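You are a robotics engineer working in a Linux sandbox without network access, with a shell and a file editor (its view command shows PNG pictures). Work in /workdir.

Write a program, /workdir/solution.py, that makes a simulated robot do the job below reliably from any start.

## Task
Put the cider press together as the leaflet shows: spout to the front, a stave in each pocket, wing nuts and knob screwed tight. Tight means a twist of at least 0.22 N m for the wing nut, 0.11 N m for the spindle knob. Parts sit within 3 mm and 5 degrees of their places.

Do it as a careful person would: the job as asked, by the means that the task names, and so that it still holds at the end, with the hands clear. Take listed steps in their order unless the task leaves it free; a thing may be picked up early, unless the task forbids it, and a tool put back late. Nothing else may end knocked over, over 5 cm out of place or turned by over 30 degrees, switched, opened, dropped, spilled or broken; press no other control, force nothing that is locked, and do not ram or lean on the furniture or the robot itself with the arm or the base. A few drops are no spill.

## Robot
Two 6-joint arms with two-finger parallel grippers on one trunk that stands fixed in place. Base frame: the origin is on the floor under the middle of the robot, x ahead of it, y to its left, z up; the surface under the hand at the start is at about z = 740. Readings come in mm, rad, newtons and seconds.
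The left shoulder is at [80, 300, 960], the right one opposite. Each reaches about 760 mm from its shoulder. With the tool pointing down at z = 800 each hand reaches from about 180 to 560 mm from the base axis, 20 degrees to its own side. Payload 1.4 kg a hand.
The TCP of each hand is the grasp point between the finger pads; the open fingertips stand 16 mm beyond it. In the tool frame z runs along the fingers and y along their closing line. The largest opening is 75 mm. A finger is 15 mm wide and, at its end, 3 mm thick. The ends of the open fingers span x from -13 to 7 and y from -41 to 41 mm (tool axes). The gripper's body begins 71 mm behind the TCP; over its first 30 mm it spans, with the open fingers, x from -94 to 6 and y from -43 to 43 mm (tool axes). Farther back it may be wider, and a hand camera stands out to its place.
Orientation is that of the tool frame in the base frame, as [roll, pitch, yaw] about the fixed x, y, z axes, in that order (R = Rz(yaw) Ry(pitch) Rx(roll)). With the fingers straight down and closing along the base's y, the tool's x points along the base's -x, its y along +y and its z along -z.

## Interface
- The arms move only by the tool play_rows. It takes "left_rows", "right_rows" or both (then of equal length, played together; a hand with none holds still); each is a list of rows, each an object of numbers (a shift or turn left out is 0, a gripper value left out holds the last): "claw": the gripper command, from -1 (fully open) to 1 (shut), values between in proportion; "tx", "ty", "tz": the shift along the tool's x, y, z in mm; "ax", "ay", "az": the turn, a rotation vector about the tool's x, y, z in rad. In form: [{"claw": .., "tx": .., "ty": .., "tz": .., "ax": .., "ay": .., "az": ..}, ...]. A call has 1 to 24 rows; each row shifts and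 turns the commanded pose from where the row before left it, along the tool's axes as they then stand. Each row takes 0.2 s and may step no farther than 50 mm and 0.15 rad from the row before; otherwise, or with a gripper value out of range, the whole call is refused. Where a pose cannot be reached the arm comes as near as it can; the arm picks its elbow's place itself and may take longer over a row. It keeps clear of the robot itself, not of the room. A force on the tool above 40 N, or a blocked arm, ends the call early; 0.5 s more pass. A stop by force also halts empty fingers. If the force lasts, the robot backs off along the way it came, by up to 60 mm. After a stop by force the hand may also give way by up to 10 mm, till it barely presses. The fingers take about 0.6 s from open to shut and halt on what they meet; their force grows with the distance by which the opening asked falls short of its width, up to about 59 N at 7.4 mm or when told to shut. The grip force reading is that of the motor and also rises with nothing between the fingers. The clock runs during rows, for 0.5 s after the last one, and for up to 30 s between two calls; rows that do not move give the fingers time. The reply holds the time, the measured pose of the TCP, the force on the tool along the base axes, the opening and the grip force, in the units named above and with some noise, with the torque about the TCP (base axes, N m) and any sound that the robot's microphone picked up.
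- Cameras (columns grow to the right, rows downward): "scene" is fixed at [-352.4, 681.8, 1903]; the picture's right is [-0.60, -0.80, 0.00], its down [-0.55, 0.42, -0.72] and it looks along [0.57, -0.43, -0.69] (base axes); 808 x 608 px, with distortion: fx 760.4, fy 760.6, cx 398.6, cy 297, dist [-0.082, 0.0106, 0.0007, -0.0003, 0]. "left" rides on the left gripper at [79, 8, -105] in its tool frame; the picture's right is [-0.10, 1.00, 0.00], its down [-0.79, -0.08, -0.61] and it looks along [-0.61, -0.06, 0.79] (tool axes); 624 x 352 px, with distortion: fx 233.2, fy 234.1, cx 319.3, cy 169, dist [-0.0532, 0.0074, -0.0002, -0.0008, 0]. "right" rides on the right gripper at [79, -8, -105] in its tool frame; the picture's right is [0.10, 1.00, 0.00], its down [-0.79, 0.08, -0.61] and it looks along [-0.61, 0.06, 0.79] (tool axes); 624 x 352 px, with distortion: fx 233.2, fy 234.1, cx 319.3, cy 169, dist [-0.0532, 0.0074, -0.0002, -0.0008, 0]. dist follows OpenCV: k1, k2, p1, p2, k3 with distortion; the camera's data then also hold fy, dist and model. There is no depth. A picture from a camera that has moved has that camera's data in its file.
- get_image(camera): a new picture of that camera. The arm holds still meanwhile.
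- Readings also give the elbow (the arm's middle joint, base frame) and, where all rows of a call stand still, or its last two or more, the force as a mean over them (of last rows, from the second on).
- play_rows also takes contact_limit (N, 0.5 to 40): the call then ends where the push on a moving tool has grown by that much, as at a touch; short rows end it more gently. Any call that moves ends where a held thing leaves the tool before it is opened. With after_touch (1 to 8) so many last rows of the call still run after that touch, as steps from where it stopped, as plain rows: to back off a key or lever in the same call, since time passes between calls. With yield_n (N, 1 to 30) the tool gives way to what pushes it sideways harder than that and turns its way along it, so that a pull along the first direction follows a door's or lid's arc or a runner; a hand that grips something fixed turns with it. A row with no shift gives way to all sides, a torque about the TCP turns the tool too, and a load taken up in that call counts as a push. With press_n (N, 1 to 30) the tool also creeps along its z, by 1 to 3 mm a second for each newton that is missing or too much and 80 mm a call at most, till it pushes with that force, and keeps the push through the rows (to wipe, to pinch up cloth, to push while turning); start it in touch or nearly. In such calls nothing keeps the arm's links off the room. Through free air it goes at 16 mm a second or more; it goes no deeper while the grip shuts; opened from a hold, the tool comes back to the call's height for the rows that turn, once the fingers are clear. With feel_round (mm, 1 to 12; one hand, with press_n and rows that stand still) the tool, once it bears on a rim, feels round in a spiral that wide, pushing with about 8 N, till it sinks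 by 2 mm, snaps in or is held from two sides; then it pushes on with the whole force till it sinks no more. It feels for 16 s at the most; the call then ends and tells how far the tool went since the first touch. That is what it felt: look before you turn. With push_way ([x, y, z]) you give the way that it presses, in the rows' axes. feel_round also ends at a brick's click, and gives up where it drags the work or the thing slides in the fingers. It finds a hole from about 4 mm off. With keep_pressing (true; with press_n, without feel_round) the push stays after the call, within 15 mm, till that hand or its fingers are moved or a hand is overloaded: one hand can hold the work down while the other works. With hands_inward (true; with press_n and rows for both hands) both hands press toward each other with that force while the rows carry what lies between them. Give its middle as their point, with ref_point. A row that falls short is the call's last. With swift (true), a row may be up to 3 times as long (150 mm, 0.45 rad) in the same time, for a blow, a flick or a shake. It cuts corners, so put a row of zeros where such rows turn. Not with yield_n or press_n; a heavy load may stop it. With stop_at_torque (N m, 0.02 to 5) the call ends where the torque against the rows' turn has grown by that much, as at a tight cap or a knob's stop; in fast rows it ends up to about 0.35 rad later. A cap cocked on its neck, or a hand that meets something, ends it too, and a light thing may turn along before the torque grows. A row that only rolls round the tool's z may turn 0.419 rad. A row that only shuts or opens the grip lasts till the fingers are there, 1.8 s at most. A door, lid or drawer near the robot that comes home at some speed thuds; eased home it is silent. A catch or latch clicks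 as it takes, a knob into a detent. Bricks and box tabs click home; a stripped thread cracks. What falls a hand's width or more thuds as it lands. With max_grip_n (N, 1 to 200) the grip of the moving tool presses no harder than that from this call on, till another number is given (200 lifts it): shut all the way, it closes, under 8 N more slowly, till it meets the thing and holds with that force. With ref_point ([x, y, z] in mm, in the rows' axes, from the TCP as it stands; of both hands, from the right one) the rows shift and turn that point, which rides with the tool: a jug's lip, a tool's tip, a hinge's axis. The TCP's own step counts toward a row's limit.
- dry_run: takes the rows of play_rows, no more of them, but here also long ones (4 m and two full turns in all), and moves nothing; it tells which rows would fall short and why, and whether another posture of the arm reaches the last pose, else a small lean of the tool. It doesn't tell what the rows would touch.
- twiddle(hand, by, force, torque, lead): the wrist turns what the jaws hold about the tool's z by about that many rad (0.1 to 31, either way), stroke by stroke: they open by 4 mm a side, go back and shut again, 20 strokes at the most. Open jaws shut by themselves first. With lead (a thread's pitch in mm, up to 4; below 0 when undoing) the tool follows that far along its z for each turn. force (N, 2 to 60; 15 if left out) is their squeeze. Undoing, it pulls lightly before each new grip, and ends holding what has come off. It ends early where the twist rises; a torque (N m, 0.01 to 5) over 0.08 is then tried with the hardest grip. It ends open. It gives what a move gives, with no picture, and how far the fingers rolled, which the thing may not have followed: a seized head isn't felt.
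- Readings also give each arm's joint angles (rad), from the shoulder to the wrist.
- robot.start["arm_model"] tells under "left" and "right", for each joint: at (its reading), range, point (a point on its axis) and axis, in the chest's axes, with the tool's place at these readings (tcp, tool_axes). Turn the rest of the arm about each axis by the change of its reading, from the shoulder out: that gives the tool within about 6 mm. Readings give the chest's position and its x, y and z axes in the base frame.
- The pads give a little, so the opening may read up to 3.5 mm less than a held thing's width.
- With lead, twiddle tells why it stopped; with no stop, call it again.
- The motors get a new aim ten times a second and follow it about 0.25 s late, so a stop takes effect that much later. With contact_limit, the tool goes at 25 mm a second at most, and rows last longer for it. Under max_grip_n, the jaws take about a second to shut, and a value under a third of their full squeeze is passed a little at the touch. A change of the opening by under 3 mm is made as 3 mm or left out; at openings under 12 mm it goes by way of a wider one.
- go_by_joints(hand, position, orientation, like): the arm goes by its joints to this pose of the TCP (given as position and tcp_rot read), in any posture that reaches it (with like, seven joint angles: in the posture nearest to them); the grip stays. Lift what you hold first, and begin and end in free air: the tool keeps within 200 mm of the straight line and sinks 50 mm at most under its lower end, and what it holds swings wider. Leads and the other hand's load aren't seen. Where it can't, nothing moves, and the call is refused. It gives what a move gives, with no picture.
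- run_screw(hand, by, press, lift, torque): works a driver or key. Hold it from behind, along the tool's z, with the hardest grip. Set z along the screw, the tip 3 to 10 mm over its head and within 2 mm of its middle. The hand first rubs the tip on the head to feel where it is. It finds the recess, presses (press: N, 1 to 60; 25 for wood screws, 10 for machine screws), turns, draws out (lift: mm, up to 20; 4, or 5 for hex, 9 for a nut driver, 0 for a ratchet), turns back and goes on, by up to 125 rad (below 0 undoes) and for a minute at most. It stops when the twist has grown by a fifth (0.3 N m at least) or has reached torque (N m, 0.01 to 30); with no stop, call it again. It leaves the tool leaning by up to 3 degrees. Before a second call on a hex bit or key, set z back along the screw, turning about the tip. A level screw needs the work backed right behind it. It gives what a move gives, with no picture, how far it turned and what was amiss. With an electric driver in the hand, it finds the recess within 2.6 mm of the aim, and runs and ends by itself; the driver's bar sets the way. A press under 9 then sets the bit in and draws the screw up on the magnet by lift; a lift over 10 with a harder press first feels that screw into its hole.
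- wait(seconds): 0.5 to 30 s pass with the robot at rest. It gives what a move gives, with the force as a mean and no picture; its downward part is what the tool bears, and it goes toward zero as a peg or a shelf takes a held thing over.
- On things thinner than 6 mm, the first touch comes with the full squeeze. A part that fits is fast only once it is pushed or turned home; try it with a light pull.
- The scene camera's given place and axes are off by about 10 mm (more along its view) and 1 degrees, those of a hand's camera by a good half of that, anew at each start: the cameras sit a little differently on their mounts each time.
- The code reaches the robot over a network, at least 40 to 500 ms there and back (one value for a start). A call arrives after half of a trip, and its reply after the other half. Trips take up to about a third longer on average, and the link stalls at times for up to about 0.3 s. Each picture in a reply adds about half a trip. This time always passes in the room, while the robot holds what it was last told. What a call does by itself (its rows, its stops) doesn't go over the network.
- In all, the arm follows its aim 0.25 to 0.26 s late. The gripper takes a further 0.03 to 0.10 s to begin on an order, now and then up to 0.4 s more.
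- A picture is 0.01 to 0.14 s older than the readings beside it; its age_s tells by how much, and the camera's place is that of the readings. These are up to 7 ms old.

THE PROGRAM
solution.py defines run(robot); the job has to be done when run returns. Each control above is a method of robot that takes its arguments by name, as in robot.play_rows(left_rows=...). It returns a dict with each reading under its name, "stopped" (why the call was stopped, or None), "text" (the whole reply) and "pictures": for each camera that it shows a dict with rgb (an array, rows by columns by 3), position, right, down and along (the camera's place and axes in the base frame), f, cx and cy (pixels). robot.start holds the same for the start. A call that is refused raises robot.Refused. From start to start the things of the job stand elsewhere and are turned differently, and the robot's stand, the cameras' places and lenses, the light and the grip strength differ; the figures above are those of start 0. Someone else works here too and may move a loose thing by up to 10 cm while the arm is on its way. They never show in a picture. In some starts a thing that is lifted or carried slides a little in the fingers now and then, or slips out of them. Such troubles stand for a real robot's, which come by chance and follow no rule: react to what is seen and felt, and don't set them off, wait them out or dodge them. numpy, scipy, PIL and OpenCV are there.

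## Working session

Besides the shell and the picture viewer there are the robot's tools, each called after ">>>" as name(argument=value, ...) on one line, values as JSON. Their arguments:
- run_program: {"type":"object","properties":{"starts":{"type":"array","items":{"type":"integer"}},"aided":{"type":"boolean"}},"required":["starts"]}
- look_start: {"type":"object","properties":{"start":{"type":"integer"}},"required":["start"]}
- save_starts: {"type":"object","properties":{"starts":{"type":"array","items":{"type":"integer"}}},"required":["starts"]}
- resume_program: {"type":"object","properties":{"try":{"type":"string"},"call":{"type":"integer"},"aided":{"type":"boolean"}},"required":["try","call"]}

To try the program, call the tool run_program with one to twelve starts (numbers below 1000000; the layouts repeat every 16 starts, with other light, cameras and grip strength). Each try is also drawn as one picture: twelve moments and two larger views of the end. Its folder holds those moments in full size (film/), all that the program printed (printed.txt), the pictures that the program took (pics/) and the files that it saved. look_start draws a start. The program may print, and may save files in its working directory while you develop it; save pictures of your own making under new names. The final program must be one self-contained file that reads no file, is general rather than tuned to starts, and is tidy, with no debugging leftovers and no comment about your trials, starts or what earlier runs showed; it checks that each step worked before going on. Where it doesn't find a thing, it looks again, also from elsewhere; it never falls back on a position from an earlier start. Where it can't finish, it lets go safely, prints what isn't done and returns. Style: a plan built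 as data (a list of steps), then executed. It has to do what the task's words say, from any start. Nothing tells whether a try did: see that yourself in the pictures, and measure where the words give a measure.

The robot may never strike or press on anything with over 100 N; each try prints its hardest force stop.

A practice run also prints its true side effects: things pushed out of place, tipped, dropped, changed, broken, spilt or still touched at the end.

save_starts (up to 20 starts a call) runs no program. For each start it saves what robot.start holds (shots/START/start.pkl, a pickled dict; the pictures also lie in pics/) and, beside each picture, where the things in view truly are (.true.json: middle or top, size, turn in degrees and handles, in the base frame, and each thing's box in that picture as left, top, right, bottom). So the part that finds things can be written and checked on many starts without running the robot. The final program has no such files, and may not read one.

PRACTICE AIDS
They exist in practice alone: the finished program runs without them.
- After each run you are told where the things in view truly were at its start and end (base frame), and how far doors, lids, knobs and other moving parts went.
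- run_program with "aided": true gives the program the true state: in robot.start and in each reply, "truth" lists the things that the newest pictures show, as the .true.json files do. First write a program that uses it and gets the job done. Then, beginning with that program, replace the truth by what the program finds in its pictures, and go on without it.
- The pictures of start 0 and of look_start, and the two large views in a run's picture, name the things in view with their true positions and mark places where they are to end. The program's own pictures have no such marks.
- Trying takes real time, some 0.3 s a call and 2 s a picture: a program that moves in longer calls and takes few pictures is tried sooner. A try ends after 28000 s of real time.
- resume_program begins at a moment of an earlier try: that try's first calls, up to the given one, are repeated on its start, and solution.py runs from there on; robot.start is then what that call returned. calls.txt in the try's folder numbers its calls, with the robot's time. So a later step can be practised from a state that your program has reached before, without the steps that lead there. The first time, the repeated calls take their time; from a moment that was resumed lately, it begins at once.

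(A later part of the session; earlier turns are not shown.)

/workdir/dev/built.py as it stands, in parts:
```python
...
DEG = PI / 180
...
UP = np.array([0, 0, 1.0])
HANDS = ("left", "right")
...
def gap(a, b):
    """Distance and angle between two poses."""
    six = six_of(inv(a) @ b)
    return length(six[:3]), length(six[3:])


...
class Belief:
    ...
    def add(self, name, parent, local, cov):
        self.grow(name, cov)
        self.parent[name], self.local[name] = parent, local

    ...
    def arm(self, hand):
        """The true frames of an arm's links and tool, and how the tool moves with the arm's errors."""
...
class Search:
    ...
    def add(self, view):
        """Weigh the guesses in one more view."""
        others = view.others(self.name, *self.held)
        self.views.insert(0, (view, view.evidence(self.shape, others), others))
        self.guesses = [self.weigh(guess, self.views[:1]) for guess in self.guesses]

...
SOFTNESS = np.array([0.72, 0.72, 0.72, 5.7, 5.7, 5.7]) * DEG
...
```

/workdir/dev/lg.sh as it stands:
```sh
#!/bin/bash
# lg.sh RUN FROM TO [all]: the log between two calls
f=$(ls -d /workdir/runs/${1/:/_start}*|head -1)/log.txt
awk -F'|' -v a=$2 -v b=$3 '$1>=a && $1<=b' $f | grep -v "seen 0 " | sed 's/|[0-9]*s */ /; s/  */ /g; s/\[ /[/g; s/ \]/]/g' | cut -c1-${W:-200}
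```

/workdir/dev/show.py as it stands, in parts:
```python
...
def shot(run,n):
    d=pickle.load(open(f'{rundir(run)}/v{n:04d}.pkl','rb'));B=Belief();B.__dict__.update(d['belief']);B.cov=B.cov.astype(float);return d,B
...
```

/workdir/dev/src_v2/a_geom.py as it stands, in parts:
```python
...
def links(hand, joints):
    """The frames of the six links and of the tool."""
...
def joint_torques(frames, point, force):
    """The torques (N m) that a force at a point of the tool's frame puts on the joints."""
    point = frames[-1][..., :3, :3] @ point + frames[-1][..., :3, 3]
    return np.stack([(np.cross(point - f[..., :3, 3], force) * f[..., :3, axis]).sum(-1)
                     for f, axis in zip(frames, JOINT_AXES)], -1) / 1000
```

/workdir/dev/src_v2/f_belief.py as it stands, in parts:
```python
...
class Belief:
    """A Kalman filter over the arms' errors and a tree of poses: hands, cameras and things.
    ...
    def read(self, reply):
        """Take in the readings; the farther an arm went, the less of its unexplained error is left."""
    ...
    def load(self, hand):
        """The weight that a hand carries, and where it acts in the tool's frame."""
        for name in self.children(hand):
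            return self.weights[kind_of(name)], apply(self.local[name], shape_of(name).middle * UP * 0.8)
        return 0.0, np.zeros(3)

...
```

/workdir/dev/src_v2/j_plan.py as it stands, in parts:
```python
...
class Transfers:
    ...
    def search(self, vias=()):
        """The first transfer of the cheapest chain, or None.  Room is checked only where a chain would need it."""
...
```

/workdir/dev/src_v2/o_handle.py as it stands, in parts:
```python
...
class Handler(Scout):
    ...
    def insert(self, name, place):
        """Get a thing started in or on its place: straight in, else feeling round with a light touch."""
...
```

```bash
cd /workdir; python - <<'E'
import sys,pickle,numpy as np,glob
np.set_printoptions(precision=2,suppress=True,linewidth=200,floatmode='fixed',sign=' ')
for s in (125,107):
  D=pickle.load(open(f'runs/048_start{s}/track.pkl','rb'))
  for d in [d for d in D if d[0]==1][3:9 if s==125 else 6]:
    print(s,d[1])
    for e,q in zip(d[2],d[3]):print('  ',e[:3],'q',q[:6],'aim',q[6:])
E
```

```text
125 0
   [-2.43 -0.08  2.60] q [ 0.21 -0.51  0.36  0.22  0.12  0.14] aim [-0.09 -0.26  0.83 -0.09 -0.06  0.19]
   [-1.73  1.32  1.30] q [ 0.19 -0.11 -0.00 -0.03  0.02  0.09] aim [-0.16  0.10  0.29 -0.16 -0.07  0.15]
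   [-0.73 -1.28 -7.70] q [ 0.01 -0.03  1.49 -0.97 -0.06 -0.20] aim [-0.21  0.07  0.45 -0.06 -0.03  0.15]
   [-1.03  1.72  5.70] q [ 0.14  0.10 -1.35  1.02  0.01  0.25] aim [-0.17 -0.05 -1.06  0.83  0.04  0.34]
   [-0.33 -1.18 -2.80] q [ 0.00  0.19 -0.05  0.44  0.11  0.08] aim [-0.25 -0.29  0.47 -0.21 -0.01  0.07]
125 6
   [-2.58 -0.75  2.09] q [ 0.22 -0.83  1.17 -0.34  0.27  0.42] aim [-0.06 -0.14  0.70 -0.70 -0.05  0.04]
   [ 0.52  1.65 -0.21] q [ 0.06  0.36 -0.34 -0.47  0.12 -0.38] aim [-0.14  0.55 -0.33 -0.34 -0.18 -0.24]
   [ 0.22 -0.45 -3.41] q [ 0.01  0.05  0.72 -0.81  0.13 -0.47] aim [-0.16 -0.00  0.06  0.03 -0.27 -0.00]
   [-0.28 -1.25 -3.21] q [ 0.00  0.00  0.52 -0.14  0.11 -0.04] aim [-0.15  0.11 -0.40  0.68 -0.37  0.37]
   [-1.08 -0.65 -0.01] q [ 0.01 -0.16 -0.00  0.58 -0.25  0.10] aim [-0.15  0.18 -0.82  0.78 -0.45  0.34]
125 7
   [-0.46 -1.37  3.90] q [-0.06 -1.16  1.50 -0.74 -0.20  0.07] aim [-0.19 -0.11  0.28 -0.41 -0.19  0.03]
   [ 0.24  0.33 -3.10] q [-0.03  0.30  0.02 -0.19 -0.13 -0.06] aim [-0.10  0.91 -1.13  0.35  0.02  0.06]
   [ 0.94  1.03  3.10] q [-0.05  0.42 -1.45  0.92 -0.02  0.19] aim [-0.08  0.37 -1.02  0.50  0.11  0.14]
   [ 0.24  1.13  3.90] q [-0.01  0.29 -1.43  1.05 -0.15  0.07] aim [-0.04  0.03 -0.54  0.16  0.07 -0.01]
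   [-0.26 -1.07 -4.90] q [-0.01 -0.16  1.33 -1.03 -0.06 -0.50] aim [-0.04 -0.20  0.60 -0.69  0.27 -0.03]
125 0
   [-0.62 -1.00  3.93] q [ 0.06 -0.36 -0.18  0.63  0.25  0.19] aim [-0.11  0.32 -1.06  0.83 -0.00  0.05]
   [-0.12 -1.10  0.13] q [ 0.02 -0.04 -0.04  0.33  0.31  0.20] aim [-0.10  0.55 -0.68  0.35 -0.11 -0.01]
   [ 0.48  1.20  1.53] q [ 0.01  0.25 -0.64  0.09 -0.01 -0.19] aim [-0.09  0.38 -0.79  0.15 -0.28 -0.07]
   [-0.32  0.50 -1.27] q [ 0.05  0.14  0.03 -0.19 -0.01 -0.26] aim [-0.09 -0.03 -0.17  0.15 -0.19  0.15]
   [-0.22  0.00 -2.27] q [-0.04  0.05  0.24 -0.10 -0.24  0.07] aim [-0.12 -0.06 -0.36  0.34 -0.19  0.27]
125 6
   [-1.23  0.70  2.12] q [ 0.14 -0.15 -0.13  0.19  0.07  0.11] aim [-0.05  0.45 -1.16  0.66 -0.15  0.06]
   [-0.73  1.50  1.32] q [ 0.12  0.21 -0.62  0.29  0.06  0.13] aim [-0.09  0.49 -0.82  0.61 -0.13  0.05]
   [-1.13  0.30 -0.68] q [ 0.11  0.04  0.01  0.12  0.06  0.08] aim [-0.18 -0.03 -0.30  0.37 -0.17 -0.06]
   [ 0.37 -0.50  0.22] q [-0.06 -0.02 -0.09  0.19 -0.07 -0.09] aim [-0.27  0.12 -0.47  0.29 -0.22 -0.10]
   [ 0.27 -0.00  0.82] q [-0.02  0.16 -0.55  0.50 -0.00  0.03] aim [-0.20  0.21 -0.36  0.13 -0.13  0.01]
125 7
   [ 0.11 -1.81  0.43] q [-0.08 -0.47  0.72 -0.17 -0.01  0.06] aim [-0.21 -0.10  0.72 -0.77 -0.24 -0.09]
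   [ 0.71 -0.41  2.33] q [-0.07 -0.36  0.36 -0.37 -0.01 -0.01] aim [-0.11  0.22  0.13 -0.56 -0.15 -0.07]
   [-0.29  0.19  0.03] q [ 0.05 -0.06  0.16 -0.18  0.09  0.13] aim [-0.05  0.51 -0.16 -0.26 -0.14 -0.02]
   [ 1.71 -0.01  0.53] q [-0.13  0.09 -0.09 -0.30  0.05 -0.01] aim [-0.10  0.40 -0.29 -0.12 -0.22 -0.12]
   [-1.09  1.29 -0.27] q [ 0.16  0.18 -0.23  0.03  0.10  0.04] aim [-0.02  0.16 -0.01  0.13 -0.23 -0.05]
107 0
   [-1.53  0.32  3.40] q [ 0.19 -0.34  0.04  0.15  0.30  0.27] aim [-0.08 -0.25  1.14 -0.76 -0.03 -0.03]
   [-0.93  0.02 -0.70] q [ 0.11  0.16 -0.26  0.39  0.25  0.29] aim [-0.14 -0.05  0.92 -0.80 -0.19 -0.16]
   [-0.53  0.22 -2.90] q [ 0.02 -0.18  1.01 -0.93 -0.21 -0.32] aim [-0.16 -0.58  1.16 -1.05 -0.30 -0.31]
   [-0.73 -0.38 -0.90] q [ 0.05 -0.04  0.15  0.14  0.03  0.10] aim [-0.14 -0.04 -0.03 -0.10 -0.07  0.03]
   [ 0.17  1.02  3.80] q [ 0.01  0.05 -0.82  0.49 -0.05  0.18] aim [-0.16 -0.20 -0.08 -0.29 -0.18 -0.13]
107 6
   [-0.88 -0.35  1.89] q [ 0.07 -0.01 -0.55  0.86  0.10  0.17] aim [-0.13 -0.06  0.49 -0.64 -0.06 -0.11]
   [-0.68 -0.05  0.29] q [ 0.06 -0.12  0.16  0.00  0.04  0.03] aim [-0.13 -0.28  1.16 -1.08 -0.06 -0.16]
   [-0.18  0.95  0.99] q [ 0.06  0.19 -0.51  0.23  0.10  0.19] aim [-0.17 -0.00  0.81 -1.01 -0.07 -0.13]
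   [-0.08 -0.15 -1.41] q [ 0.00 -0.05  0.42 -0.36 -0.00 -0.02] aim [-0.22 -0.48  1.23 -1.26 -0.18 -0.34]
   [-0.08 -0.15 -1.61] q [ 0.02  0.09  0.17 -0.15  0.11  0.06] aim [-0.20 -0.14  0.83 -1.03 -0.12 -0.25]
107 7
   [-1.46  2.33  3.90] q [ 0.27 -0.06 -0.33 -0.24  0.28 -0.15] aim [-0.08 -0.32  0.84 -0.98 -0.04 -0.30]
   [ 0.24 -0.27 -1.80] q [ 0.01 -0.34  1.33 -1.42  0.10 -0.51] aim [-0.20 -0.44  1.16 -0.71 -0.18 -0.09]
   [-0.76 -1.87 -6.10] q [-0.01  0.06  0.83 -0.13 -0.03 -0.12] aim [-0.16 -0.03  0.57  0.43 -0.23  0.31]
   [ 0.04 -0.67  1.50] q [-0.00  0.09 -0.62  0.78  0.16  0.15] aim [-0.16 -0.37 -0.09  0.52 -0.15  0.39]
   [ 0.44 -1.07  1.30] q [-0.08  0.00 -0.46  0.71 -0.01 -0.04] aim [-0.16 -0.49  0.35  0.21 -0.28  0.22]
```

```bash
cd /workdir; cat > dev/t63.py <<'E'
import sys;sys.path.insert(0,'/workdir/dev')
from show import *
np.set_printoptions(precision=0,suppress=True,linewidth=200)
for n in (500,503,506,509,512,515,518):
  try:
    d,B=shot('045:125',n);h='left';fr=B.arm(h)[0];print(n,B.joints[h]/DEG,'elbow',fr[2][:3,3],'wrist',fr[3][:3,3],fr[5][:3,3],'right',B.joints['right']/DEG)
  except FileNotFoundError:pass
E
python dev/t63.py; W=210 dev/lg.sh 045:125 510 545 | grep -vE "sup|lag"; cat src/k_paths.py | head -60; ls runs/045_start125/film
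```

```text
500 [-57.  49.  81.   2.  -5.  -8.] elbow [ 194.  116. 1127.] wrist [ 319.  -72. 1012.] [ 347. -113.  958.] right [-12. -22. 100.  70.  -0.  -0.]
503 [-64.  54.  67.  10. -26. -26.] elbow [ 178.   89. 1107.] wrist [ 285. -125. 1029.] [ 308. -171.  976.] right [-12. -22. 100.  70.  -0.  -0.]
506 [-57.  54.  67.   8.  21.  19.] elbow [ 204.  105. 1107.] wrist [ 338.  -93. 1027.] [ 368. -137.  976.] right [-12. -22. 100.  70.  -0.  -0.]
509 [-63.  49.  80.  -3.   6.   2.] elbow [ 176.  106. 1127.] wrist [ 284.  -94. 1016.] [ 310. -143.  967.] right [-12. -22. 100.  70.  -0.  -0.]
512 [-57.  33. 109. -25.   9.   4.] elbow [ 164.  161. 1175.] wrist [ 273.   -2. 1017.] [308. -54. 977.] right [-12. -22. 100.  70.  -0.  -0.]
515 [-50.  48.  77.  -1.  14.   9.] elbow [ 216.  133. 1128.] wrist [ 367.  -43. 1029.] [404. -85. 981.] right [-12. -22. 100.  70.  -0.  -0.]
510 play 9 l [331.7 -162.4 823.9] F[0.2 -1. -2.2] T[0.29, 0.08, 0.0] w25.9 stopped in row 9 (left hand): the arm was blocked; the commanded pose is now the measured one
510 MISHAP the left arm was stopped on its way: stopped in row 9 (left hand): the arm was blocked; the commanded pose is now the measured one
511 play 5 l [342.5 -178.3 878.4] F[0.6 -1.5 -8.3] T[0.21, 0.04, 0.01] w25.9
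512 hold yoke left True [0.1 0. 0.1] [0. 0.3 -0.]
512 PUT yoke None [448.9 -280.6 757.] yaw 20 tilt 51 drop 0.0
512 travel left
513 play 9 l [435.2 -200.1 848.5] F[-0.2 -0.3 -2.2] T[0.29, 0.16, -0.04] w25.9 stopped in row 9 (left hand): the arm was blocked; the commanded pose is now the measured one
513 MISHAP the left arm was stopped on its way: stopped in row 9 (left hand): the arm was blocked; the commanded pose is now the measured one
514 play 5 l [432.8 -196.9 868.5] F[0.2 -0.8 -2.6] T[0.27, 0.09, -0.01] w25.9 stopped in row 5 (left hand): the arm was blocked; the commanded pose is now the measured one
515 hold yoke left True [0.1 -0. 0.1] [0. 0.4 0.]
515 PUT yoke None [483.4 499.5 757.] yaw 100 tilt 52 drop 0.0
515 travel left
516 play 24 l [503.2 184.2 1033.9] F[4.1 -0.2 -2.6] T[0.18, 0.32, -0.05] w25.9
517 play 24 l [419.3 506.5 802.5] F[0.1 2.3 0.9] T[0.0, 0.04, 0.05] w25.9
518 play 3 l [419.3 506.5 802.6] F[-0.3 0.8 -0.6] T[0.01, -0.03, 0.13] w25.9
519 hold yoke left True [1. -0. 0.6] [-0.1 12.8 0.]
520 play 9 l [423.7 496.9 771.] F[5.2 0.9 8.6] T[0.15, 0.07, 0.06] w25.9
521 play 16 l [434.4 495.3 774.6] F[-5.1 1.2 19.1] T[-0.24, 0.4, 0.07] w25.9 left hand out of reach, approached as far as the arm can: row 2 (row 2: joint 4 at its end (1 is at the shoulder); short by 17.0 mm a
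522 play 1 l [429.6 493.1 762.4] F[-6.1 -2.1 14.6] T[0.24, 0.04, 0.09] w39.6
523 play 6 l [393. 486.7 768.2] F[1.4 -0.4 -0.4] T[0.09, -0.11, -0.03] w40.0
524 INSPECT yoke
525 play 24 l [492.9 515.6 791.7] F[-6.8 -5.2 13.9] T[-0.25, -0.3, -0.51] w74.7
526 play 11 l [503.9 492.7 764.5] F[-2.6 0. 1.9] T[0.03, -0.03, 0.0] w74.7
527 play 3 l [505.4 488.5 765.] F[-2.7 1. 0.7] T[0.07, -0.01, 0.06] w74.7
528 play 4 l [522.4 491.1 819.4] F[1.2 0.4 0.4] T[-0.03, 0.03, 0.0] w74.7
529 off yoke [-0.1 -40.3 -1.9] [0.6 -0.1 -0.1]
529 FETCH yoke left w 25.5 tilt 15 at [523.4 504.6 757.1]
529 travel left
530 play 23 l [544.5 536.9 823.8] F[-10.1 -5.2 -0.1] T[0.02, -0.02, 0.05] w39.6
531 MISHAP the yoke has moved
531 INSPECT yoke
532 play 24 l [577. 502. 820.7] F[-0.5 -0.6 -0.4] T[0.0, -0.02, -0.02] w74.7
533 play 1 l [577. 501.9 820.7] F[-0.3 0. 0.4] T[-0.02, -0.01, -0.01] w74.7
534 play 3 l [572. 501.8 813.1] F[10.3 0.5 -1.7] T[-0.04, 0.01, 0.0] w74.7
535 FETCH yoke left w 25.5 tilt 20 at [565.7 514.1 758.7]
535 travel left
536 play 24 l [525.5 528.9 825.6] F[2.9 1.1 0.5] T[0.03, 0.03, 0.06] w39.6
537 play 2 l [518.7 539.3 821.4] F[-0.2 0. -0.1] T[0.01, -0.01, 0.02] w39.6
538 play 3 l [519.8 539.9 821.9] F[2.2 -0.3 -0.5] T[-0.03, 0.0, 0.03] w39.6
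540 play 4 l [520.9 538.8 799.7] F[-0.2 0.4 1.] T[-0.05, -0.01, 0.06] w39.6
542 play 3 l [523. 537.9 774.6] F[-7.7 -3.6 0.8] T[-0.03, -0.03, 0.01] w39.6
543 play 1 l [523.1 538.5 775.5] F[-1.1 -0.2 0.4] T[0.02, 0.04, -0.04] w39.6
544 play 1 l [523. 538.2 775.6] F[-0.1 0.4 -0.2] T[-0.02, -0.02, 0.01] w39.6
545 play 1 l [525.2 538.5 780.4] F[-7.8 -3.4 1.2] T[0.0, -0.1, -0.01] w39.6
# ---------------------------------------------------------------- planning paths and views

REST = {hand: np.array([12 * SIDE[hand], -22, 100, 70, 0, 0]) * DEG for hand in HANDS}
PATH_ROOM = 18.0


def held_points(belief, hand):
    held = [apply(belief.local[name], shape_of(name).cloud(10)) for name in belief.children(hand)]
    return held[0] if held else None


def joint_line(hand, start, end, step):
    """Joint angles from one posture to another, so close that no piece of the hand moves farther than the step."""
    ends = apply(links(hand, np.linspace(start, end, 7))[-1], np.array([(0, 0, 60.0), (150, 0, -100), (-150, 0, -100)]))
    count = np.linalg.norm(np.diff(ends, axis=0), axis=2).max() * 6 / step
    return np.linspace(start, end, max(math.ceil(count), 1) + 1)


def find_path(belief, hand, goal, opening, other_arm=True):
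    """Postures (as read) through which the arm gets to a goal posture with room to spare, or None."""
    room, held, start = Room(belief, hand, (), other_arm), held_points(belief, hand), belief.joints[hand]

    def tools_at(joints):
        return belief.links_at(hand, joints)[-1] @ belief.local[hand]

    ends = tools_at(np.array([start, goal]))
    tight = room.clearance(ends, opening, held)
    if tight[1] < -1.5:
        return None

    def pinch(joints):
        """For each posture: 0 with ample room, up to 1 with the least that will do, and beyond that infinity."""
        tools = tools_at(joints)
        away = np.linalg.norm(tools[:, None, :3, 3] - ends[:, :3, 3], axis=2)
        ample = np.minimum((np.minimum(tight, 6) - 2 + 0.2 * away).min(1), PATH_ROOM)
        least = np.minimum((np.minimum(tight, 4) - 2.1 + 0.02 * away).min(1), 6)
        part = np.maximum(ample - room.clearance(tools, opening, held), 0) / (ample - least)
        return np.where(part > 1, np.inf, part)

    nodes = [REST[hand]]
    for joints, tool in zip((start, goal), ends):
        near = [moved(tool, far * way) for far in (45, 100, 170) for way in (UP, way_out(tool), -tool[:3, 2])]
        near += [moved(tool, (45 * math.cos(a), 45 * math.sin(a), 15)) for a in degrees(0, 300, 60)]
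        near = belief.joints_to_read(hand, np.array(near)) + joints - belief.joints_to_read(hand, tool)
        tucked = [np.r_[q[0], REST[hand][1:4] * part + q[1:4] * (1 - part), q[4:]]
                  for q in (joints, near[3]) for part in (0.35, 0.7, 1)]
        nodes += [*near, *tucked]
    random = np.random.default_rng(0)
    for extra in (0, 60):
        pool = np.array(nodes)
        pool = np.r_[pool, pool[random.integers(len(pool), size=extra)] + random.normal(0, 0.25, (extra, 6))]
        pool = pool[joint_room(pool) > 0.02]
        pool = np.r_[[start, goal], pool[pinch(pool) <= 1]]
        lengths = np.linalg.norm((pool[:, None] - pool) * (1, 1, 0.8, 0.5, 0.4, 0.25), axis=2) + 0.05
        checked = set()
        for attempt in range(400):
            far, before = dijkstra(lengths, False, 0, True)
            if np.isinf(far[1]):
                break
            chain = [1]
00_0s.png
01_40s.png
02_114s.png
03_194s.png
04_288s.png
05_410s.png
06_569s.png
07_781s.png
08_1019s.png
09_1304s.png
10_1530s.png
11_1742s.png
```

```bash
cd /workdir; sed -n '497,516p' runs/045_start125/calls.txt | tr '\n' ';'; grep -h "^49[89]|\|^501|" runs/045_start125/log.txt | grep play | cut -c1-600; K=1.2 COLS=2 python dev/show.py 045:125 500r 503r 509r 515r; grep -l "was blocked" runs/*/log.txt | xargs grep -c "was blocked"
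```

```text
497 1217.8 s play_rows;498 1223.3 s play_rows;499 1225.7 s play_rows;500 1226.5 s get_image;501 1235.9 s play_rows;502 1238.3 s play_rows;503 1238.7 s get_image;504 1250.9 s play_rows;505 1253.3 s play_rows;506 1253.7 s get_image;507 1266.8 s play_rows;508 1269.2 s play_rows;509 1269.6 s get_image;510 1282.4 s play_rows;511 1284.2 s play_rows;512 1284.6 s get_image;513 1304.4 s play_rows;514 1307.2 s play_rows;515 1307.5 s get_image;516 1339.2 s play_rows;498|4710s     play 21  l [ 395.1 -203.5  813.4] F[-0.4  0.  -2.3] T[0.14, 0.14, 0.02] w25.9 stopped in row 21 (left hand): the arm was blocked; the commanded pose is now the measured one
499|4718s     play 5  l [ 390.1 -195.6  831.6] F[ 0.9 -0.7 -2.3] T[0.14, 0.14, 0.02] w25.9 stopped in row 5 (left hand): the arm was blocked; the commanded pose is now the measured one
501|4752s     play 9  l [ 384.7 -244.8  842.1] F[ 0.5 -1.5 -2.7] T[0.14, 0.28, 0.0] w25.9 stopped in row 9 (left hand): the arm was blocked; the commanded pose is now the measured one
runs/038_start31/log.txt:1
runs/045_start125/log.txt:17
```

View /workdir/view/a.png

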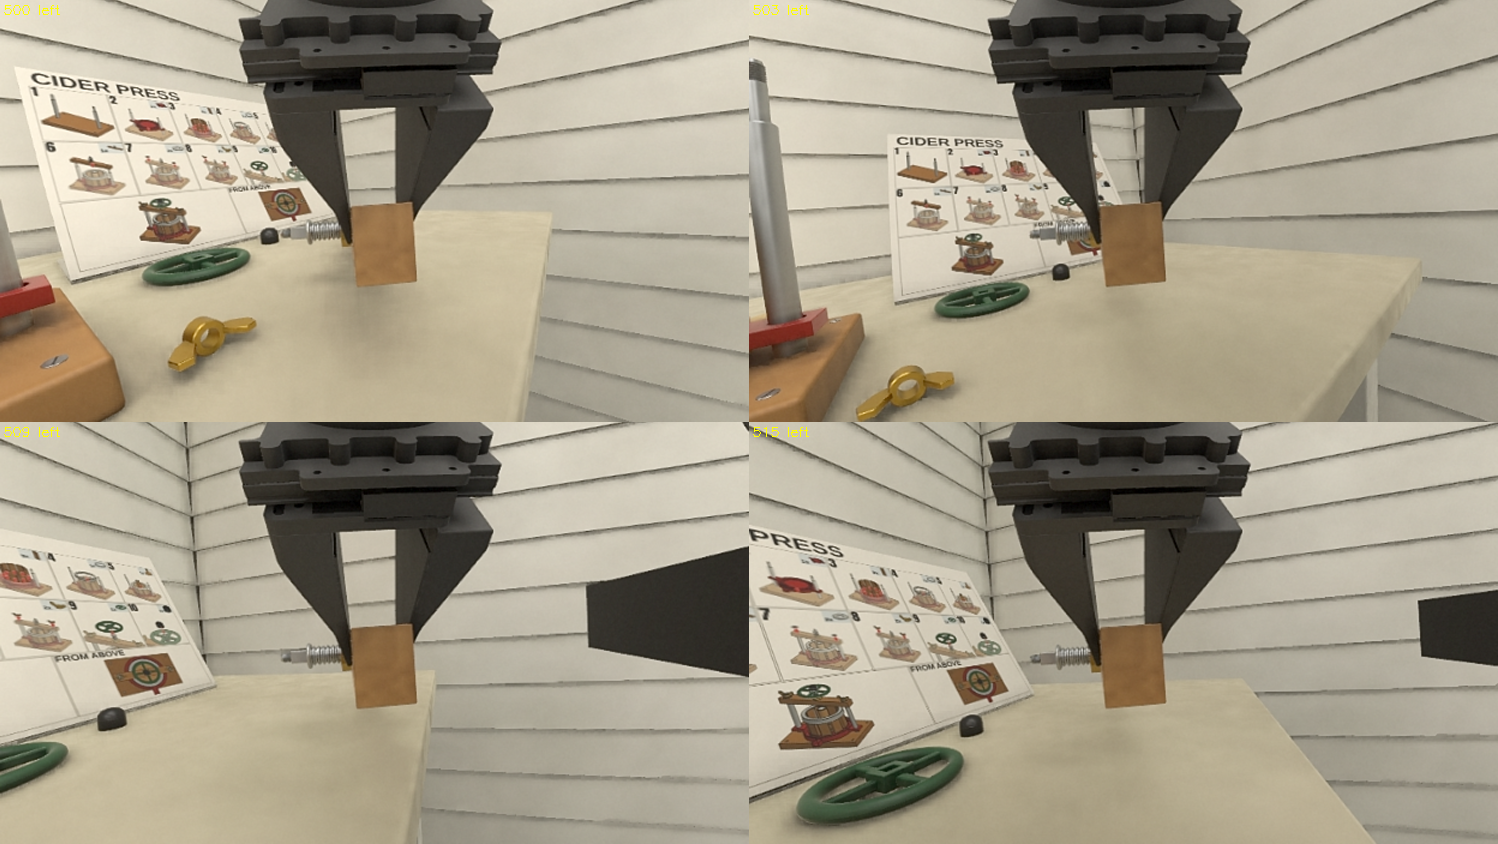

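```bash
cd /workdir; cat > dev/t65.py <<'E'
import sys,re;sys.path.insert(0,'/workdir/dev')
from show import *
np.set_printoptions(precision=1,suppress=True,linewidth=200)
out=[]
for d in sorted(glob.glob('/workdir/runs/04[05]*')+glob.glob('/workdir/runs/038*')):
    if not os.path.exists(d+'/log.txt'):continue
    L=open(d+'/log.txt').read()
    for m in re.finditer(r'^(\d+)\|\d+s\s+hold (pan|yoke|hoop|wheel|plate) ',L,re.M):
        n=int(m[1])
        try:x=pickle.load(open(f'{d}/v{n:04d}.pkl','rb'))
        except Exception:continue
        B=Belief();B.__dict__.update(x['belief']);h=B.parent[m[2]]
        if h not in HANDS:continue
        q=B.joints[h];fr=links(h,q);w,c=B.load(h);lead=SOFTNESS*joint_torques(fr,c,w*UP);g=gap(fr[-1],links(h,q+lead)[-1])
        out.append((round(g[0],1),round(g[1]/DEG,1),round(w,1),d[-12:],n,m[2],bool(re.search(rf'^({n-1}|{n-2})\|.*blocked',L,re.M)),lead/DEG))
seen=set()
for o in sorted(out,key=lambda o:-o[0]):
    if o[6] or (o[3],o[5]) not in seen and len(seen)<16:print(*o);seen.add((o[3],o[5]))
E
python dev/t65.py; grep -B3 -A2 "was blocked" runs/038_start31/log.txt | cut -c1-220
```

```text
69.4 14.2 -6.7 045_start125 519 yoke False [ 0.   2.3  1.7 10.  -1.8 -0.3]
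62.1 10.3 5.6 040_start101 78 pan False [ 0.  -2.7 -1.6 -5.2 -0.3  1.7]
55.3 8.9 5.1 040_start103 50 pan False [ 0.  -2.3 -1.5 -4.6 -1.2  1.6]
54.9 8.8 5.0 045_start119 48 pan False [ 0.  -2.3 -1.5 -4.6 -1.2  1.6]
54.2 9.0 3.8 045_start125 509 yoke True [ 0.  -1.9 -1.4 -5.7  0.2  0.2]
53.7 9.0 3.8 045_start125 515 yoke True [ 0.  -1.9 -1.4 -5.7  0.6  0.2]
53.2 7.9 4.6 040_start101 39 yoke False [ 0.  -2.2 -1.4 -4.3  1.2 -0.2]
53.0 9.3 3.8 045_start125 512 yoke True [ 0.  -1.7 -1.3 -6.2  0.3  0.2]
51.8 8.7 3.8 045_start125 506 yoke True [ 0.  -1.9 -1.3 -5.3  1.1  0.2]
51.5 9.1 5.3 045_start125 84 pan False [ 0.  -2.2 -1.4 -4.7  0.6 -1.6]
51.1 7.7 3.6 /040_start99 404 yoke False [ 0.  -1.9 -1.2 -4.6  0.3  0.2]
50.9 8.0 4.3 045_start117 45 yoke False [ 0.  -2.  -1.3 -4.7  0.8 -0.1]
50.5 8.6 4.6 045_start117 113 pan False [ 0.  -2.2 -1.4 -4.2 -0.  -1.4]
49.8 8.3 3.8 045_start125 500 yoke True [ 0.  -1.8 -1.3 -5.2 -0.5  0.2]
48.6 7.5 4.1 040_start100 99 yoke False [ 0.  -1.9 -1.2 -4.4  0.4  0.1]
48.5 8.0 3.8 045_start125 503 yoke True [ 0.  -1.9 -1.3 -4.8 -1.6  0.2]
46.2 7.1 4.2 045_start114 463 yoke False [ 0.  -2.  -1.2 -3.7 -1.  -0. ]
46.2 7.0 4.0 045_start121 28 yoke False [ 0.  -1.9 -1.2 -3.9  0.8 -0.1]
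41.2 6.5 4.0 040_start107 28 yoke False [ 0.  -1.8 -1.1 -3.3  0.9  0.3]
38.1 6.6 4.3 045_start121 77 pan False [ 0.  -1.7 -1.1 -3.3  1.1 -1.2]
37.5 6.6 4.8 045_start114 64 pan False [ 0.  -1.9 -1.2 -3.1  1.3 -1.1]
36.9 5.8 5.9 040_start110 58 pan False [ 0.  -2.2 -1.2 -1.9 -2.3  1.1]
476|1649s        L rest ok sup 0.78 seen 227 sur 3 [-0.4 -0.  -0.3] [ 0.1  0.  -0. ]
476|1649s        L nut 1 ok sup 0.66 seen 101 sur 1 [-0.1 -0.5  0.4] [0.9 0.9 1.6]
477|1653s     play 3  l [336.9  82.7 781.2] F[-8.2  4.7  6.2] T[0.12, 0.18, -0.02] w56.7 the left forearm leant on something, up to 22 N
478|1656s     play 1  l [333.3  82.  780. ] F[ 2.8 -2.6 -1.2] T[0.06, 0.0, -0.03] w56.7 the left forearm leant on something, up to 30 N stops so far: 1 stopped in row 1 (left hand): the arm was blocked; the commanded pos
479|1658s     play 1  l [337.2  82.4 775.3] F[-11.    5.2   6.4] T[0.15, 0.25, 0.02] w56.7 the left forearm leant on something, up to 23 N stops so far: 1
480|1663s     play 1  l [335.2  81.3 771.6] F[-5.7  1.3  6.9] T[0.14, 0.14, 0.04] w0.0 the left forearm leant on something, up to 19 N stops so far: 1
```

```bash
cd /workdir; cat src/j_plan.py src/p_screw.py
```

```text
# ---------------------------------------------------------------- planning transfers

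# Where a thing is let go: on what, its pose there, the height from which it comes straight down to that pose,
# how far it then still falls, how far it must be turnable in the grip, a rating, and whether that is its seat.
Place = collections.namedtuple("Place", "parent pose rise drop twist cost final", defaults=(0.0, 0.0, 0.0, False))
Transfer = collections.namedtuple("Transfer", "hand grip place cost")
LEAST_ROOM = 0.05
BACK_OFF = 50.0
REGRASP_COST = 9.0
# How things may be set down on the table on their way, besides upright; a nut on its wings, where it cannot roll.
LYING = {"nut": shift(0, 8, 13.4) @ turn(0, 123 * DEG), "yoke": shift(-31, 0, 17) @ turn(1, PI / 2),
         "stave": shift(-50, 0, 5) @ turn(1, PI / 2)}
# Where a fingertip hooks into a ring: how far from its middle, and how high.
HOOKS = {"hoop": (34, 9), "wheel": (31, 4)}


def lift_for(belief, name):
    """How far a thing has to go straight up to be clear of all the others."""
    room, heights = Room(belief, "left", [name], False), np.arange(20, 230, 8)
    points = apply(belief.pose(name), shape_of(name).cloud()) + heights[:, None, None] * UP
    return float(heights[(room.distances(points).min(1) > 6).argmax()])


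def spare_places(belief, name, shun=None, apart=100):
    """Free places, about so far apart, where a thing can be set down and taken anew; if need be away from a point.

    They are on the table; the yoke also has its cradle, the wheel the empty rack, and a nut the top of the yoke.
    """
    shape, room, here = shape_of(name), Room(belief, "left", [name], False), belief.pose(name)
    (front, back), (right, left) = belief.table
    rests = [np.eye(4)] if kind_of(name) != "stave" else []
    if kind_of(name) in LYING and (lean_of(here) > 0.7 or not rests):
        rests.append(LYING[kind_of(name)])
    xs = np.arange(front + 20 + 0.8 * min(shape.radius, 60), min(back - 60, 700), 20)
    spots = np.array([(x, y, TABLE) for x in xs for y in np.arange(max(right + 80, -560), min(left - 80, 560), 20)])
    room.items = room.items[4:]
    free = room.distances(spots[:, None] + [(r * math.cos(a), r * math.sin(a), 10) for a in degrees(0, 330, 30)
                                            for r in (0, 0.25 * shape.radius, 0.5 * shape.radius + 20)]).min(1)
    worth = free - 0.1 * np.abs(spots[:, 0] - 380) - 0.02 * np.abs(spots[:, 1]) + 15 * (spots[:, 0] == xs[0])
    worth[free < 5] = -np.inf
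    places = []
    while len(places) < 2.2e6 * len(rests) / apart ** 2 and worth.max() > -np.inf:
        spot = spots[worth.argmax()]
        worth[np.linalg.norm(spots - spot, axis=1) < apart] = -np.inf
        for rest, yaw in itertools.product(rests, degrees(0, 340, 20)):
            pose = stand(*spot, yaw) @ rest
            points = apply(pose, shape.cloud(12))
            clear = room.distances(points).min()
            away = shun is None or np.linalg.norm(points - shun, axis=1).min() > 170
            if clear > 10 and away and points[:, 0].min() > front + 8:
                places.append(Place(None, pose, 25.0, cost=(FAR - clear) / 12 + length(spot - here[:3, 3]) / 400))
    if name == "yoke" and "cradle" in belief.local:
        places = [place._replace(cost=place.cost + 4) for place in places]
        places += [Place("cradle", stand(0, 0, 9.2, yaw), 30.0) for yaw in ALONG]
    if name in NUTS and belief.parent.get("yoke") == "base" and shun is None:
        places += [Place("yoke", stand(0, y, YOKE_TOP, yaw), 25.0, cost=4) for y in (-48, 48) for yaw in ALL_ROUND[:12]]
    if name == "wheel" and "rack" in belief.local and not belief.children("rack"):
        places += [Place("rack", stand(0, y, 25.5, yaw), 25.0, cost=1.5)
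                   for y in (-25, 25) for yaw in degrees(0, 345, 15)]
    return places


def find_hook(belief, name):
    """A hand, a pose of its shut fingers just inside a ring's near rim, and the pull that brings the ring nearer."""
    pose, shape, (radius, height), best = belief.pose(name), shape_of(name), HOOKS[kind_of(name)], []
    for hand in HANDS:
        room, toward = Room(belief, hand, [name], False), shoulder(hand) - pose[:3, 3]
        for aside, far in itertools.product(degrees(-50, 50, 10), (90, 60)):
            spot = stand(*pose[:3, 3], math.atan2(toward[1], toward[0]) + aside)
            pull = far * spot[:3, 0]
            swept = apply(pose, shape.cloud()) + np.linspace(0.2, 1, 5)[:, None, None] * pull + 5 * UP
            if room.distances(swept).min() < 4:
                continue
            tools = np.array([spot @ tool_pose((radius - inset, 0, height), PI, tilt) @ turn(2, roll) @ shift(z=-FINGERTIP)
                              for inset in (0, 6) for tilt in degrees(25, 50, 5) for roll in (0, *ACROSS)])
            stations = np.array([tools, moved(tools, 25 * UP), moved(tools, pull)])
            reach = joint_room(belief.joints_to_read(hand, stations)).min(0) - LEAST_ROOM
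            past = shape.distances(apply(inv(pose) @ tools, finger_points(0.0)).reshape(-1, 3)).reshape(len(tools), -1)
            clear = np.minimum(room.clearance(stations, 0).min(0), past.min(1) - 2)
            best += [(far / 30 - abs(aside) + min(clear[k], 2) + min(10 * reach[k], 1.5) - 4 * tools[k, 2, 2], hand,
                      tools[k], pull) for k in np.flatnonzero((reach > 0) & (clear > 0))]
    return max(best, key=lambda item: item[0])[1:] if best else None


class Transfers:
    """The search for a hand and a grip that take a thing to one of its places, by way of others if need be."""

    def __init__(self, belief, name, goals, more=(), failed=(), held=None, without=()):
        self.belief, self.name, self.goals, self.held = belief, name, list(goals), held
        self.grips = grips_on(kind_of(name)) + table_grips(kind_of(name), belief.pose(name))
        self.rooms = [Room(belief, hand, [name, *without], False, more) for hand in HANDS]
        self.places, self.failed = [Place(None, belief.pose(name), lift_for(belief, name))], failed

    def stations(self, places, grips):
        """The tool's poses at places with grips (arrays that broadcast): shut on the thing, and open."""
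        rise, twist = (np.array([getattr(p, field) for p in places.flat]).reshape(places.shape)
                       for field in ("rise", "twist"))
        poses = np.array([(self.belief.pose(p.parent) @ p.pose) for p in places.flat]).reshape(places.shape + (4, 4))
        tools = poses @ grips
        shut = [tools, moved(tools, rise[..., None] * UP), moved(tools, rise[..., None] * UP / 2)]
        if twist.any():
            tools = poses @ turn(2, -twist) @ grips
            shut.append(tools)
        return poses, shut, [moved(tools, far * way_out(tools)) for far in (BACK_OFF, 0, 10, 25)]

    def leeways(self):
        """How much less room than usual will do for each grip: the one that already holds the thing has some."""
        return np.r_[np.zeros(len(self.grips) - 1), 1.5 * (self.held is not None)]

    def rough_costs(self, places):
        """The cost of each hand and grip at each place, from reach alone."""
        closing, settled = np.array([g[:2] for g in self.grips]).transpose(1, 0, 2, 3)
        costs, leeway = [], self.leeways()
        for place in places:
            _, shut, wide = self.stations(as_array([place]), settled if costs else closing)
            tools = np.array(shut[:2] + shut[3:] + wide[:1])
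            camera = apply(shut[0], np.array([(98.0, 0, -90)]))[:, 0]
            low = (camera[:, 2] < TABLE - leeway) & (camera[:, 0] > self.belief.table[0, 0])
            joints = [self.belief.joints_to_read(hand, tools) for hand in HANDS]
            room = joint_room(np.array(joints)).min(1)
            spare = np.array([self.belief.spare_reach(hand, each[0]) for hand, each in zip(HANDS, joints)])
            strain = 4 * np.maximum(1 - room / 0.3, 0) ** 2 + (4 + 8 * place.final) * np.maximum(1 - spare / 9, 0) ** 2
            fit = (room > LEAST_ROOM - leeway / 40) & ~low & np.array([g.firm or not place.final for g in self.grips])
            costs.append(np.where(fit, strain + place.cost + [g.cost / 2 + 0.05 for g in self.grips], np.inf).ravel())
        return np.array(costs)

    def clearances(self, rows, columns):
        """The room that a hand and grip (by column) have at a place (by row), coming and going."""
        out = np.zeros(len(rows))
        for side, room in enumerate(self.rooms):
            own = np.flatnonzero(columns // len(self.grips) == side)
            if len(own):
                grips = [self.grips[k % len(self.grips)] for k in columns[own]]
                holds = np.array([grip.settled if row else grip.pose for grip, row in zip(grips, rows[own])])
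                poses, shut, wide = self.stations(as_array(self.places)[rows[own]], holds)
                width, opening = np.array([(g.width, g.opening) for g in grips]).T
                points, need = hand_points(opening)
                near = apply(np.linalg.inv(poses) @ np.array(wide[2:]), points)
                past = shape_of(self.name).distances(near.reshape(-1, 3)).reshape(near.shape[:-1]) - need
                out[own] = np.min([room.clearance(np.array(shut), width).min(0), 3 * past.min((0, 2)),
                                   room.clearance(np.array(wide), opening).min(0)], 0)
        return out

    def search(self, vias=()):
        """The first transfer of the cheapest chain, or None.  Room is checked only where a chain would need it."""
        holder = self.belief.parent[self.name]
        if holder in HANDS:
            self.grips = self.grips * bool(vias) + [self.held._replace(settled=inv(self.belief.local[self.name]))]
        self.places = self.places[:1] + self.goals + list(vias)
        costs, rows = self.rough_costs(self.places), np.arange(len(self.places))
        costs[1 + len(self.goals):] += REGRASP_COST / 2
        checked, goals = np.isinf(costs), (rows > 0) & (rows <= len(self.goals))
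        if holder in HANDS:
            costs[0], checked[0] = np.inf, True
            costs[0, (HANDS.index(holder) + 1) * len(self.grips) - 1] = 0.1
        for hand, grip, place in self.failed:
            gaps = np.array([gap(grip.pose, other.pose) for other in self.grips])
            alike = np.flatnonzero((gaps < (15, 0.2)).all(1)) + HANDS.index(hand) * len(self.grips)
            for row, other in enumerate(self.places):
                if row == 0 if place is None else row and gap(place.pose, other.pose) < (9, 0.2) and other.parent == place.parent:
                    costs[row, alike] += 6
        for attempt in range(150):
            weights = costs + 0.1 * attempt * ~checked
            (come, come_grips), (go, go_grips) = chain_costs(weights, rows == 0), chain_costs(weights, goals)
            if np.isinf(go[0]):
                return None
            chain, row = [], 0
            while not goals[row]:
                column = (weights[row] + go_grips).argmin()
                chain += [(row, column), ((weights[:, column] + go).argmin(), column)]
                row = chain[-1][0]
            if all(checked[entry] for entry in chain):
                side, k = divmod(chain[0][1], len(self.grips))
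                return Transfer(HANDS[side], self.grips[k], self.places[chain[1][0]], go[0])
            through = weights + np.minimum(come[:, None] + go_grips, go[:, None] + come_grips)
            through[checked] = np.inf
            picks = {entry for entry in chain if not checked[entry]}
            for part in (rows[:1], rows[goals], rows[1 + len(self.goals):]):
                flat = through[part].ravel()
                near = np.flatnonzero(flat < go[0] + 3)
                picks |= {(part[k // costs.shape[1]], k % costs.shape[1]) for k in near[np.argsort(flat[near])[:40]]}
            entries = tuple(np.array(list(picks)).T)
            clear = np.maximum(self.clearances(*entries) + self.leeways()[entries[1] % len(self.grips)], 1e-9)
            costs[entries] += np.where(clear > 1e-9, 4 / (1 + clear) + 1.5 * np.maximum(1 - clear / 10, 0), np.inf)
            checked[entries] = True
        return None


def chain_costs(weights, ends):
    """The cheapest chain of places (rows) and grips (columns) from each place and each grip to one of the ends."""
    places = np.where(ends, 0.0, np.inf)
    for _ in range(4):
        grips = (weights + places[:, None]).min(0)
        places = np.minimum(places, (weights + grips).min(1))
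    return places, grips


def as_array(items):
    out = np.empty(len(items), object)
    for k, item in enumerate(items):
        out[k] = item
    return out
# ---------------------------------------------------------------- screwing

# For each kind of screw: its width between the pads, the opening that passes round it, the pads' height on it, how
# much lower they take it while there is room, its pitch, and whether it has wings.
Screw = collections.namedtuple("Screw", "width opening height dip pitch winged")
SCREWS = {"nut": Screw(18.8, 58, 12, 3, 1.5, True), "knob": Screw(26, 40, 13.5, 0, 1.25, False)}
# How far a nut's wings can be askew between the shut pads.
WING_PLAY = 24 * DEG
HEADINGS = degrees(-180, 175, 5)


def screw_tools(axis, screw, headings, tilt):
    """The tool's poses round a screw's axis."""
    return axis @ turn(2, np.asarray(headings)) @ tool_pose((0, 0, screw.height), 0, tilt) @ shift(*-PAD)


def find_sweep(belief, name, seat):
    """The hand and tilt that turn a screw farthest in one stroke, and the headings of that stroke, clockwise."""
    screw, home = SCREWS[kind_of(name)], unturned(belief.pose(belief.parent[name]) @ seat)
    sweeps = []
    for hand, tilt in itertools.product(HANDS, degrees(10, 70, 10)):
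        tools = screw_tools(home, screw, HEADINGS, tilt)
        free = joint_room(belief.joints_to_read(hand, np.array([tools, moved(tools, 12 * UP)]))).min(0) > LEAST_ROOM
        if free.any():
            free[free] = Room(belief, hand, [name], False).clearance(tools[free], screw.opening) > 0
            span = max((list(run) for ok, run in itertools.groupby(range(len(free)), free.__getitem__) if ok),
                       key=len, default=[])[::-1]
            sweeps.append((min(len(span), 31) - 4 * abs(tilt - 0.5), hand, tilt, HEADINGS[span]))
    if not sweeps or max(sweep[0] for sweep in sweeps) < 6:
        raise Mishap(f"no hand can turn the {name}")
    return max(sweeps, key=lambda sweep: sweep[0])[1:]


class Fitter(Handler):
    """Arms that also run nuts and knobs down their threads."""

    def screw_down(self, name, seat, torque):
        """Turn a screw stroke by stroke till it lies on its seat and bears well over the twist asked for."""
        belief, screw = self.belief, SCREWS[kind_of(name)]
        hand, tilt, headings = find_sweep(belief, name, seat)

        def height():
            return (inv(seat) @ belief.local[name])[2, 3]

        def axis():
            level = max(height() - screw.dip, min(height(), -1))
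            return unturned(belief.pose(belief.parent[name]) @ seat) @ shift(z=level)

        def tools(at):
            return screw_tools(axis(), screw, at, tilt)

        def heading():
            closing = (inv(axis()) @ belief.pose(hand))[:3, 1]
            return math.atan2(-closing[0], closing[1])

        def swing(to, **options):
            count = math.ceil(abs(to - heading()) / 0.13 + 0.01)
            return self.trace(hand, tools(np.linspace(heading(), to, count + 1)[1:]), **options)

        middle = tools(headings[len(headings) // 2])
        self.make_way(hand, tools(headings), screw.opening)
        self.travel(hand, belief.joints_to_read(hand, moved(middle, 35 * way_out(middle))), screw.opening)
        self.look(hand, name)
        self.steer(hand, tools(headings[len(headings) // 2]), 10)
        stalls = misses = 0
        for _ in range(60):
            self.look(hand, name, most=2)
            askew = screw.winged * wrap(headings - yaw_of(inv(axis()) @ belief.pose(name)), PI)
            beyond = np.maximum(np.maximum(-askew - WING_PLAY - 16 * DEG * (height() > 1), askew - 0.7 * WING_PLAY), 0)
            first = (headings - 6 * beyond)[:-3].argmax()
            swing(headings[first])
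            for _ in range(2):
                if gap(belief.pose(hand), tools(headings[first]))[0] > 2:
                    self.steer(hand, tools(headings[first]))
            self.play(hand, [self.aim[hand]], 0)
            width, tight, went = belief.opening[hand], False, 0.0
            if held := -4.5 < width - screw.width < 1.5 + 8 * screw.winged:
                tight = (not swing(headings[-1], stop_at_torque=torque)
                         and self.tighten(hand, axis(), torque, headings[-1] - heading()))
                went = heading() - headings[first] + askew[first] - np.clip(askew[first], -WING_PLAY, WING_PLAY)
            self.play(hand, [self.aim[hand]], screw.opening)
            belief.local[name] = belief.local[name] @ stand(0, 0, screw.pitch * went / (2 * PI), went)
            belief.loosen(name, spread((0.1, 0.1, 0.4), (0.5, 0.5, 15)) * (1 if held else 4))
            if (misses := misses + (not held)) > 3:
                raise Mishap(f"the fingers closed to {width} mm on the {name}")
            stalls = stalls + 1 if tight and (not stalls or went > -45 * DEG) else int(tight)
            if stalls == 2:
                self.back_off(hand)
                self.look(hand, name)
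                return
        raise Mishap(f"the {name} does not get tight")

    def tighten(self, hand, axis, torque, room):
        """Turn on in small steps; the answer says whether the twist stayed well above the one asked for."""
        tool, twists = self.belief.pose(hand), []
        for angle in np.arange(0, max(room, -50 * DEG), -4 * DEG)[1:]:
            self.trace(hand, [axis @ turn(2, angle) @ inv(axis) @ tool] * 2)
            twists.append(self.twist(hand, axis))
            if len(twists) > 2 and np.mean(twists[-3:]) > 2 * torque + 0.05:
                return True
        return False
```

```bash
cd /workdir; grep -hE "leant|stopped|out of reach|thud|crack|click" runs/045_start1{14,17,19,21,26}/log.txt | grep -v "stop_at_torque" | cut -c1-330 | sed 's/  */ /g' | head -50; for s in 114 117 121 126; do echo == $s; grep -E "MISHAP" runs/045_start$s/log.txt | cut -c1-150; done
```

```text
359|3914s play 24 l [639.6 292.2 867.9] F[ 0.3 0.1 -0.6] T[0.04, 0.02, 0.04] w0.0 stopped in row 4 (left hand): the held thing left the tool; the commanded pose is now the measured one
502|4759s play 24 l [701.2 337.9 964.6] F[ 0.8 0.2 -0.2] T[-0.02, 0.03, 0.01] w0.0 stopped in row 12 (left hand): the held thing left the tool; the commanded pose is now the measured one
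1314|9884s play 1 l [ 598.8 100.9 1019.2] F[ 1.5 -1.5 1.2] T[0.05, -0.05, 0.04] w0.0 stopped in row 1 (left hand): the held thing left the tool; the commanded pose is now the measured one
549|5510s play 13 {'contact_limit': 10} l [390.2 54.8 811.4] F[ 1. 0.9 -0.8] T[-0.01, -0.05, 0.05] w24.8 stopped in row 8 (left hand): the force on the tool changed by as much as was asked; the commanded pose now lies on the row's line, as far along as the tool got
323|3644s play 24 r [ 319.5 7. 1027.1] F[0.7 0.3 0.6] T[-0.03, -0.01, 0.01] w75.1 right hand out of reach, approached as far as the arm can: row 21 (row 21: the arm would meet the other arm; short by 10.0 mm and 0.017 rad)
332|3678s play 6 l [506.9 40.2 868.2] F[ 0.5 0.5 -0.5] T[0.02, -0.02, -0.01] w21.8 left hand out of reach, approached as far as the arm can: row 1 (row 1: the arm would meet the other arm; short by 7.0 mm and 0.0 rad)
335|3690s play 19 l [507. 40.1 868.4] F[ 0.4 -0.7 0. ] T[-0.03, 0.01, -0.01] w21.8 left hand out of reach, approached as far as the arm can: row 1 (row 1: the arm would meet the other arm; short by 18.0 mm and 0.0 rad)
335|3690s MISHAP the left arm was stopped on its way: None
336|3691s play 6 l [507. 40. 868.5] F[ 0.6 -0.3 -0.8] T[0.0, -0.04, -0.03] w21.8 left hand out of reach, approached as far as the arm can: row 1 (row 1: the arm would meet the other arm; short by 16.0 mm and 0.0 rad)
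337|3695s play 24 l [507.5 39.8 871.3] F[ 0.5 0.1 -0.6] T[0.03, 0.0, -0.01] w75.1 left hand out of reach, approached as far as the arm can: row 1 (row 1: the arm would meet the other arm; short by 17.0 mm and 0.0 rad)
894|6827s play 1 l [539. 88.7 966.7] F[-3.2 2.7 -1.2] T[0.04, -0.02, 0.02] w28.1 stopped in row 1 (left hand): the force on the tool passed its limit at 40 N (the readings are from after the stop); the commanded pose is now the measured one
499|4842s play 13 l [445.5 253.6 988.7] F[-4.9 0.4 -2.2] T[0.01, -0.03, 0.06] w0.0 stopped in row 6 (left hand): the held thing left the tool; the commanded pose is now the measured one
757|6605s play 1 l [443. 55.9 959. ] F[-0.2 0.5 -0.3] T[0.01, -0.1, 0.05] w16.8 stopped in row 1 (left hand): the force on the tool passed its limit at 40 N (the readings are from after the stop); the commanded pose is now the measured one
== 114
359|3914s MISHAP the hoop has slipped out of the fingers
424|4314s MISHAP the plate does not sit right
== 117
25|1910s MISHAP the fingers closed to 13.1 mm on the yoke
71|2200s MISHAP the pan is not where it was
502|4759s MISHAP the yoke has slipped out of the fingers
957|7546s MISHAP the fingers closed to 34.2 mm on the nut 1
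999|7741s MISHAP the fingers closed to 33.9 mm on the nut 1
== 121
143|2643s MISHAP the stave 9 does not sit right
152|2711s MISHAP the hand has no room at the stave 9
156|2736s MISHAP no grip takes the stave 9 to its place
160|2765s MISHAP no grip takes the stave 9 to its place
167|2818s MISHAP no grip takes the stave 9 to its place
335|3690s MISHAP the left arm was stopped on its way: None
430|4260s MISHAP the plate does not sit right
914|6922s MISHAP the wheel is not where it was
== 126
332|3833s MISHAP the hoop is not where it was
499|4842s MISHAP the nut 2 has slipped out of the fingers
526|5101s MISHAP the nut 2 is nowhere to be seen
```

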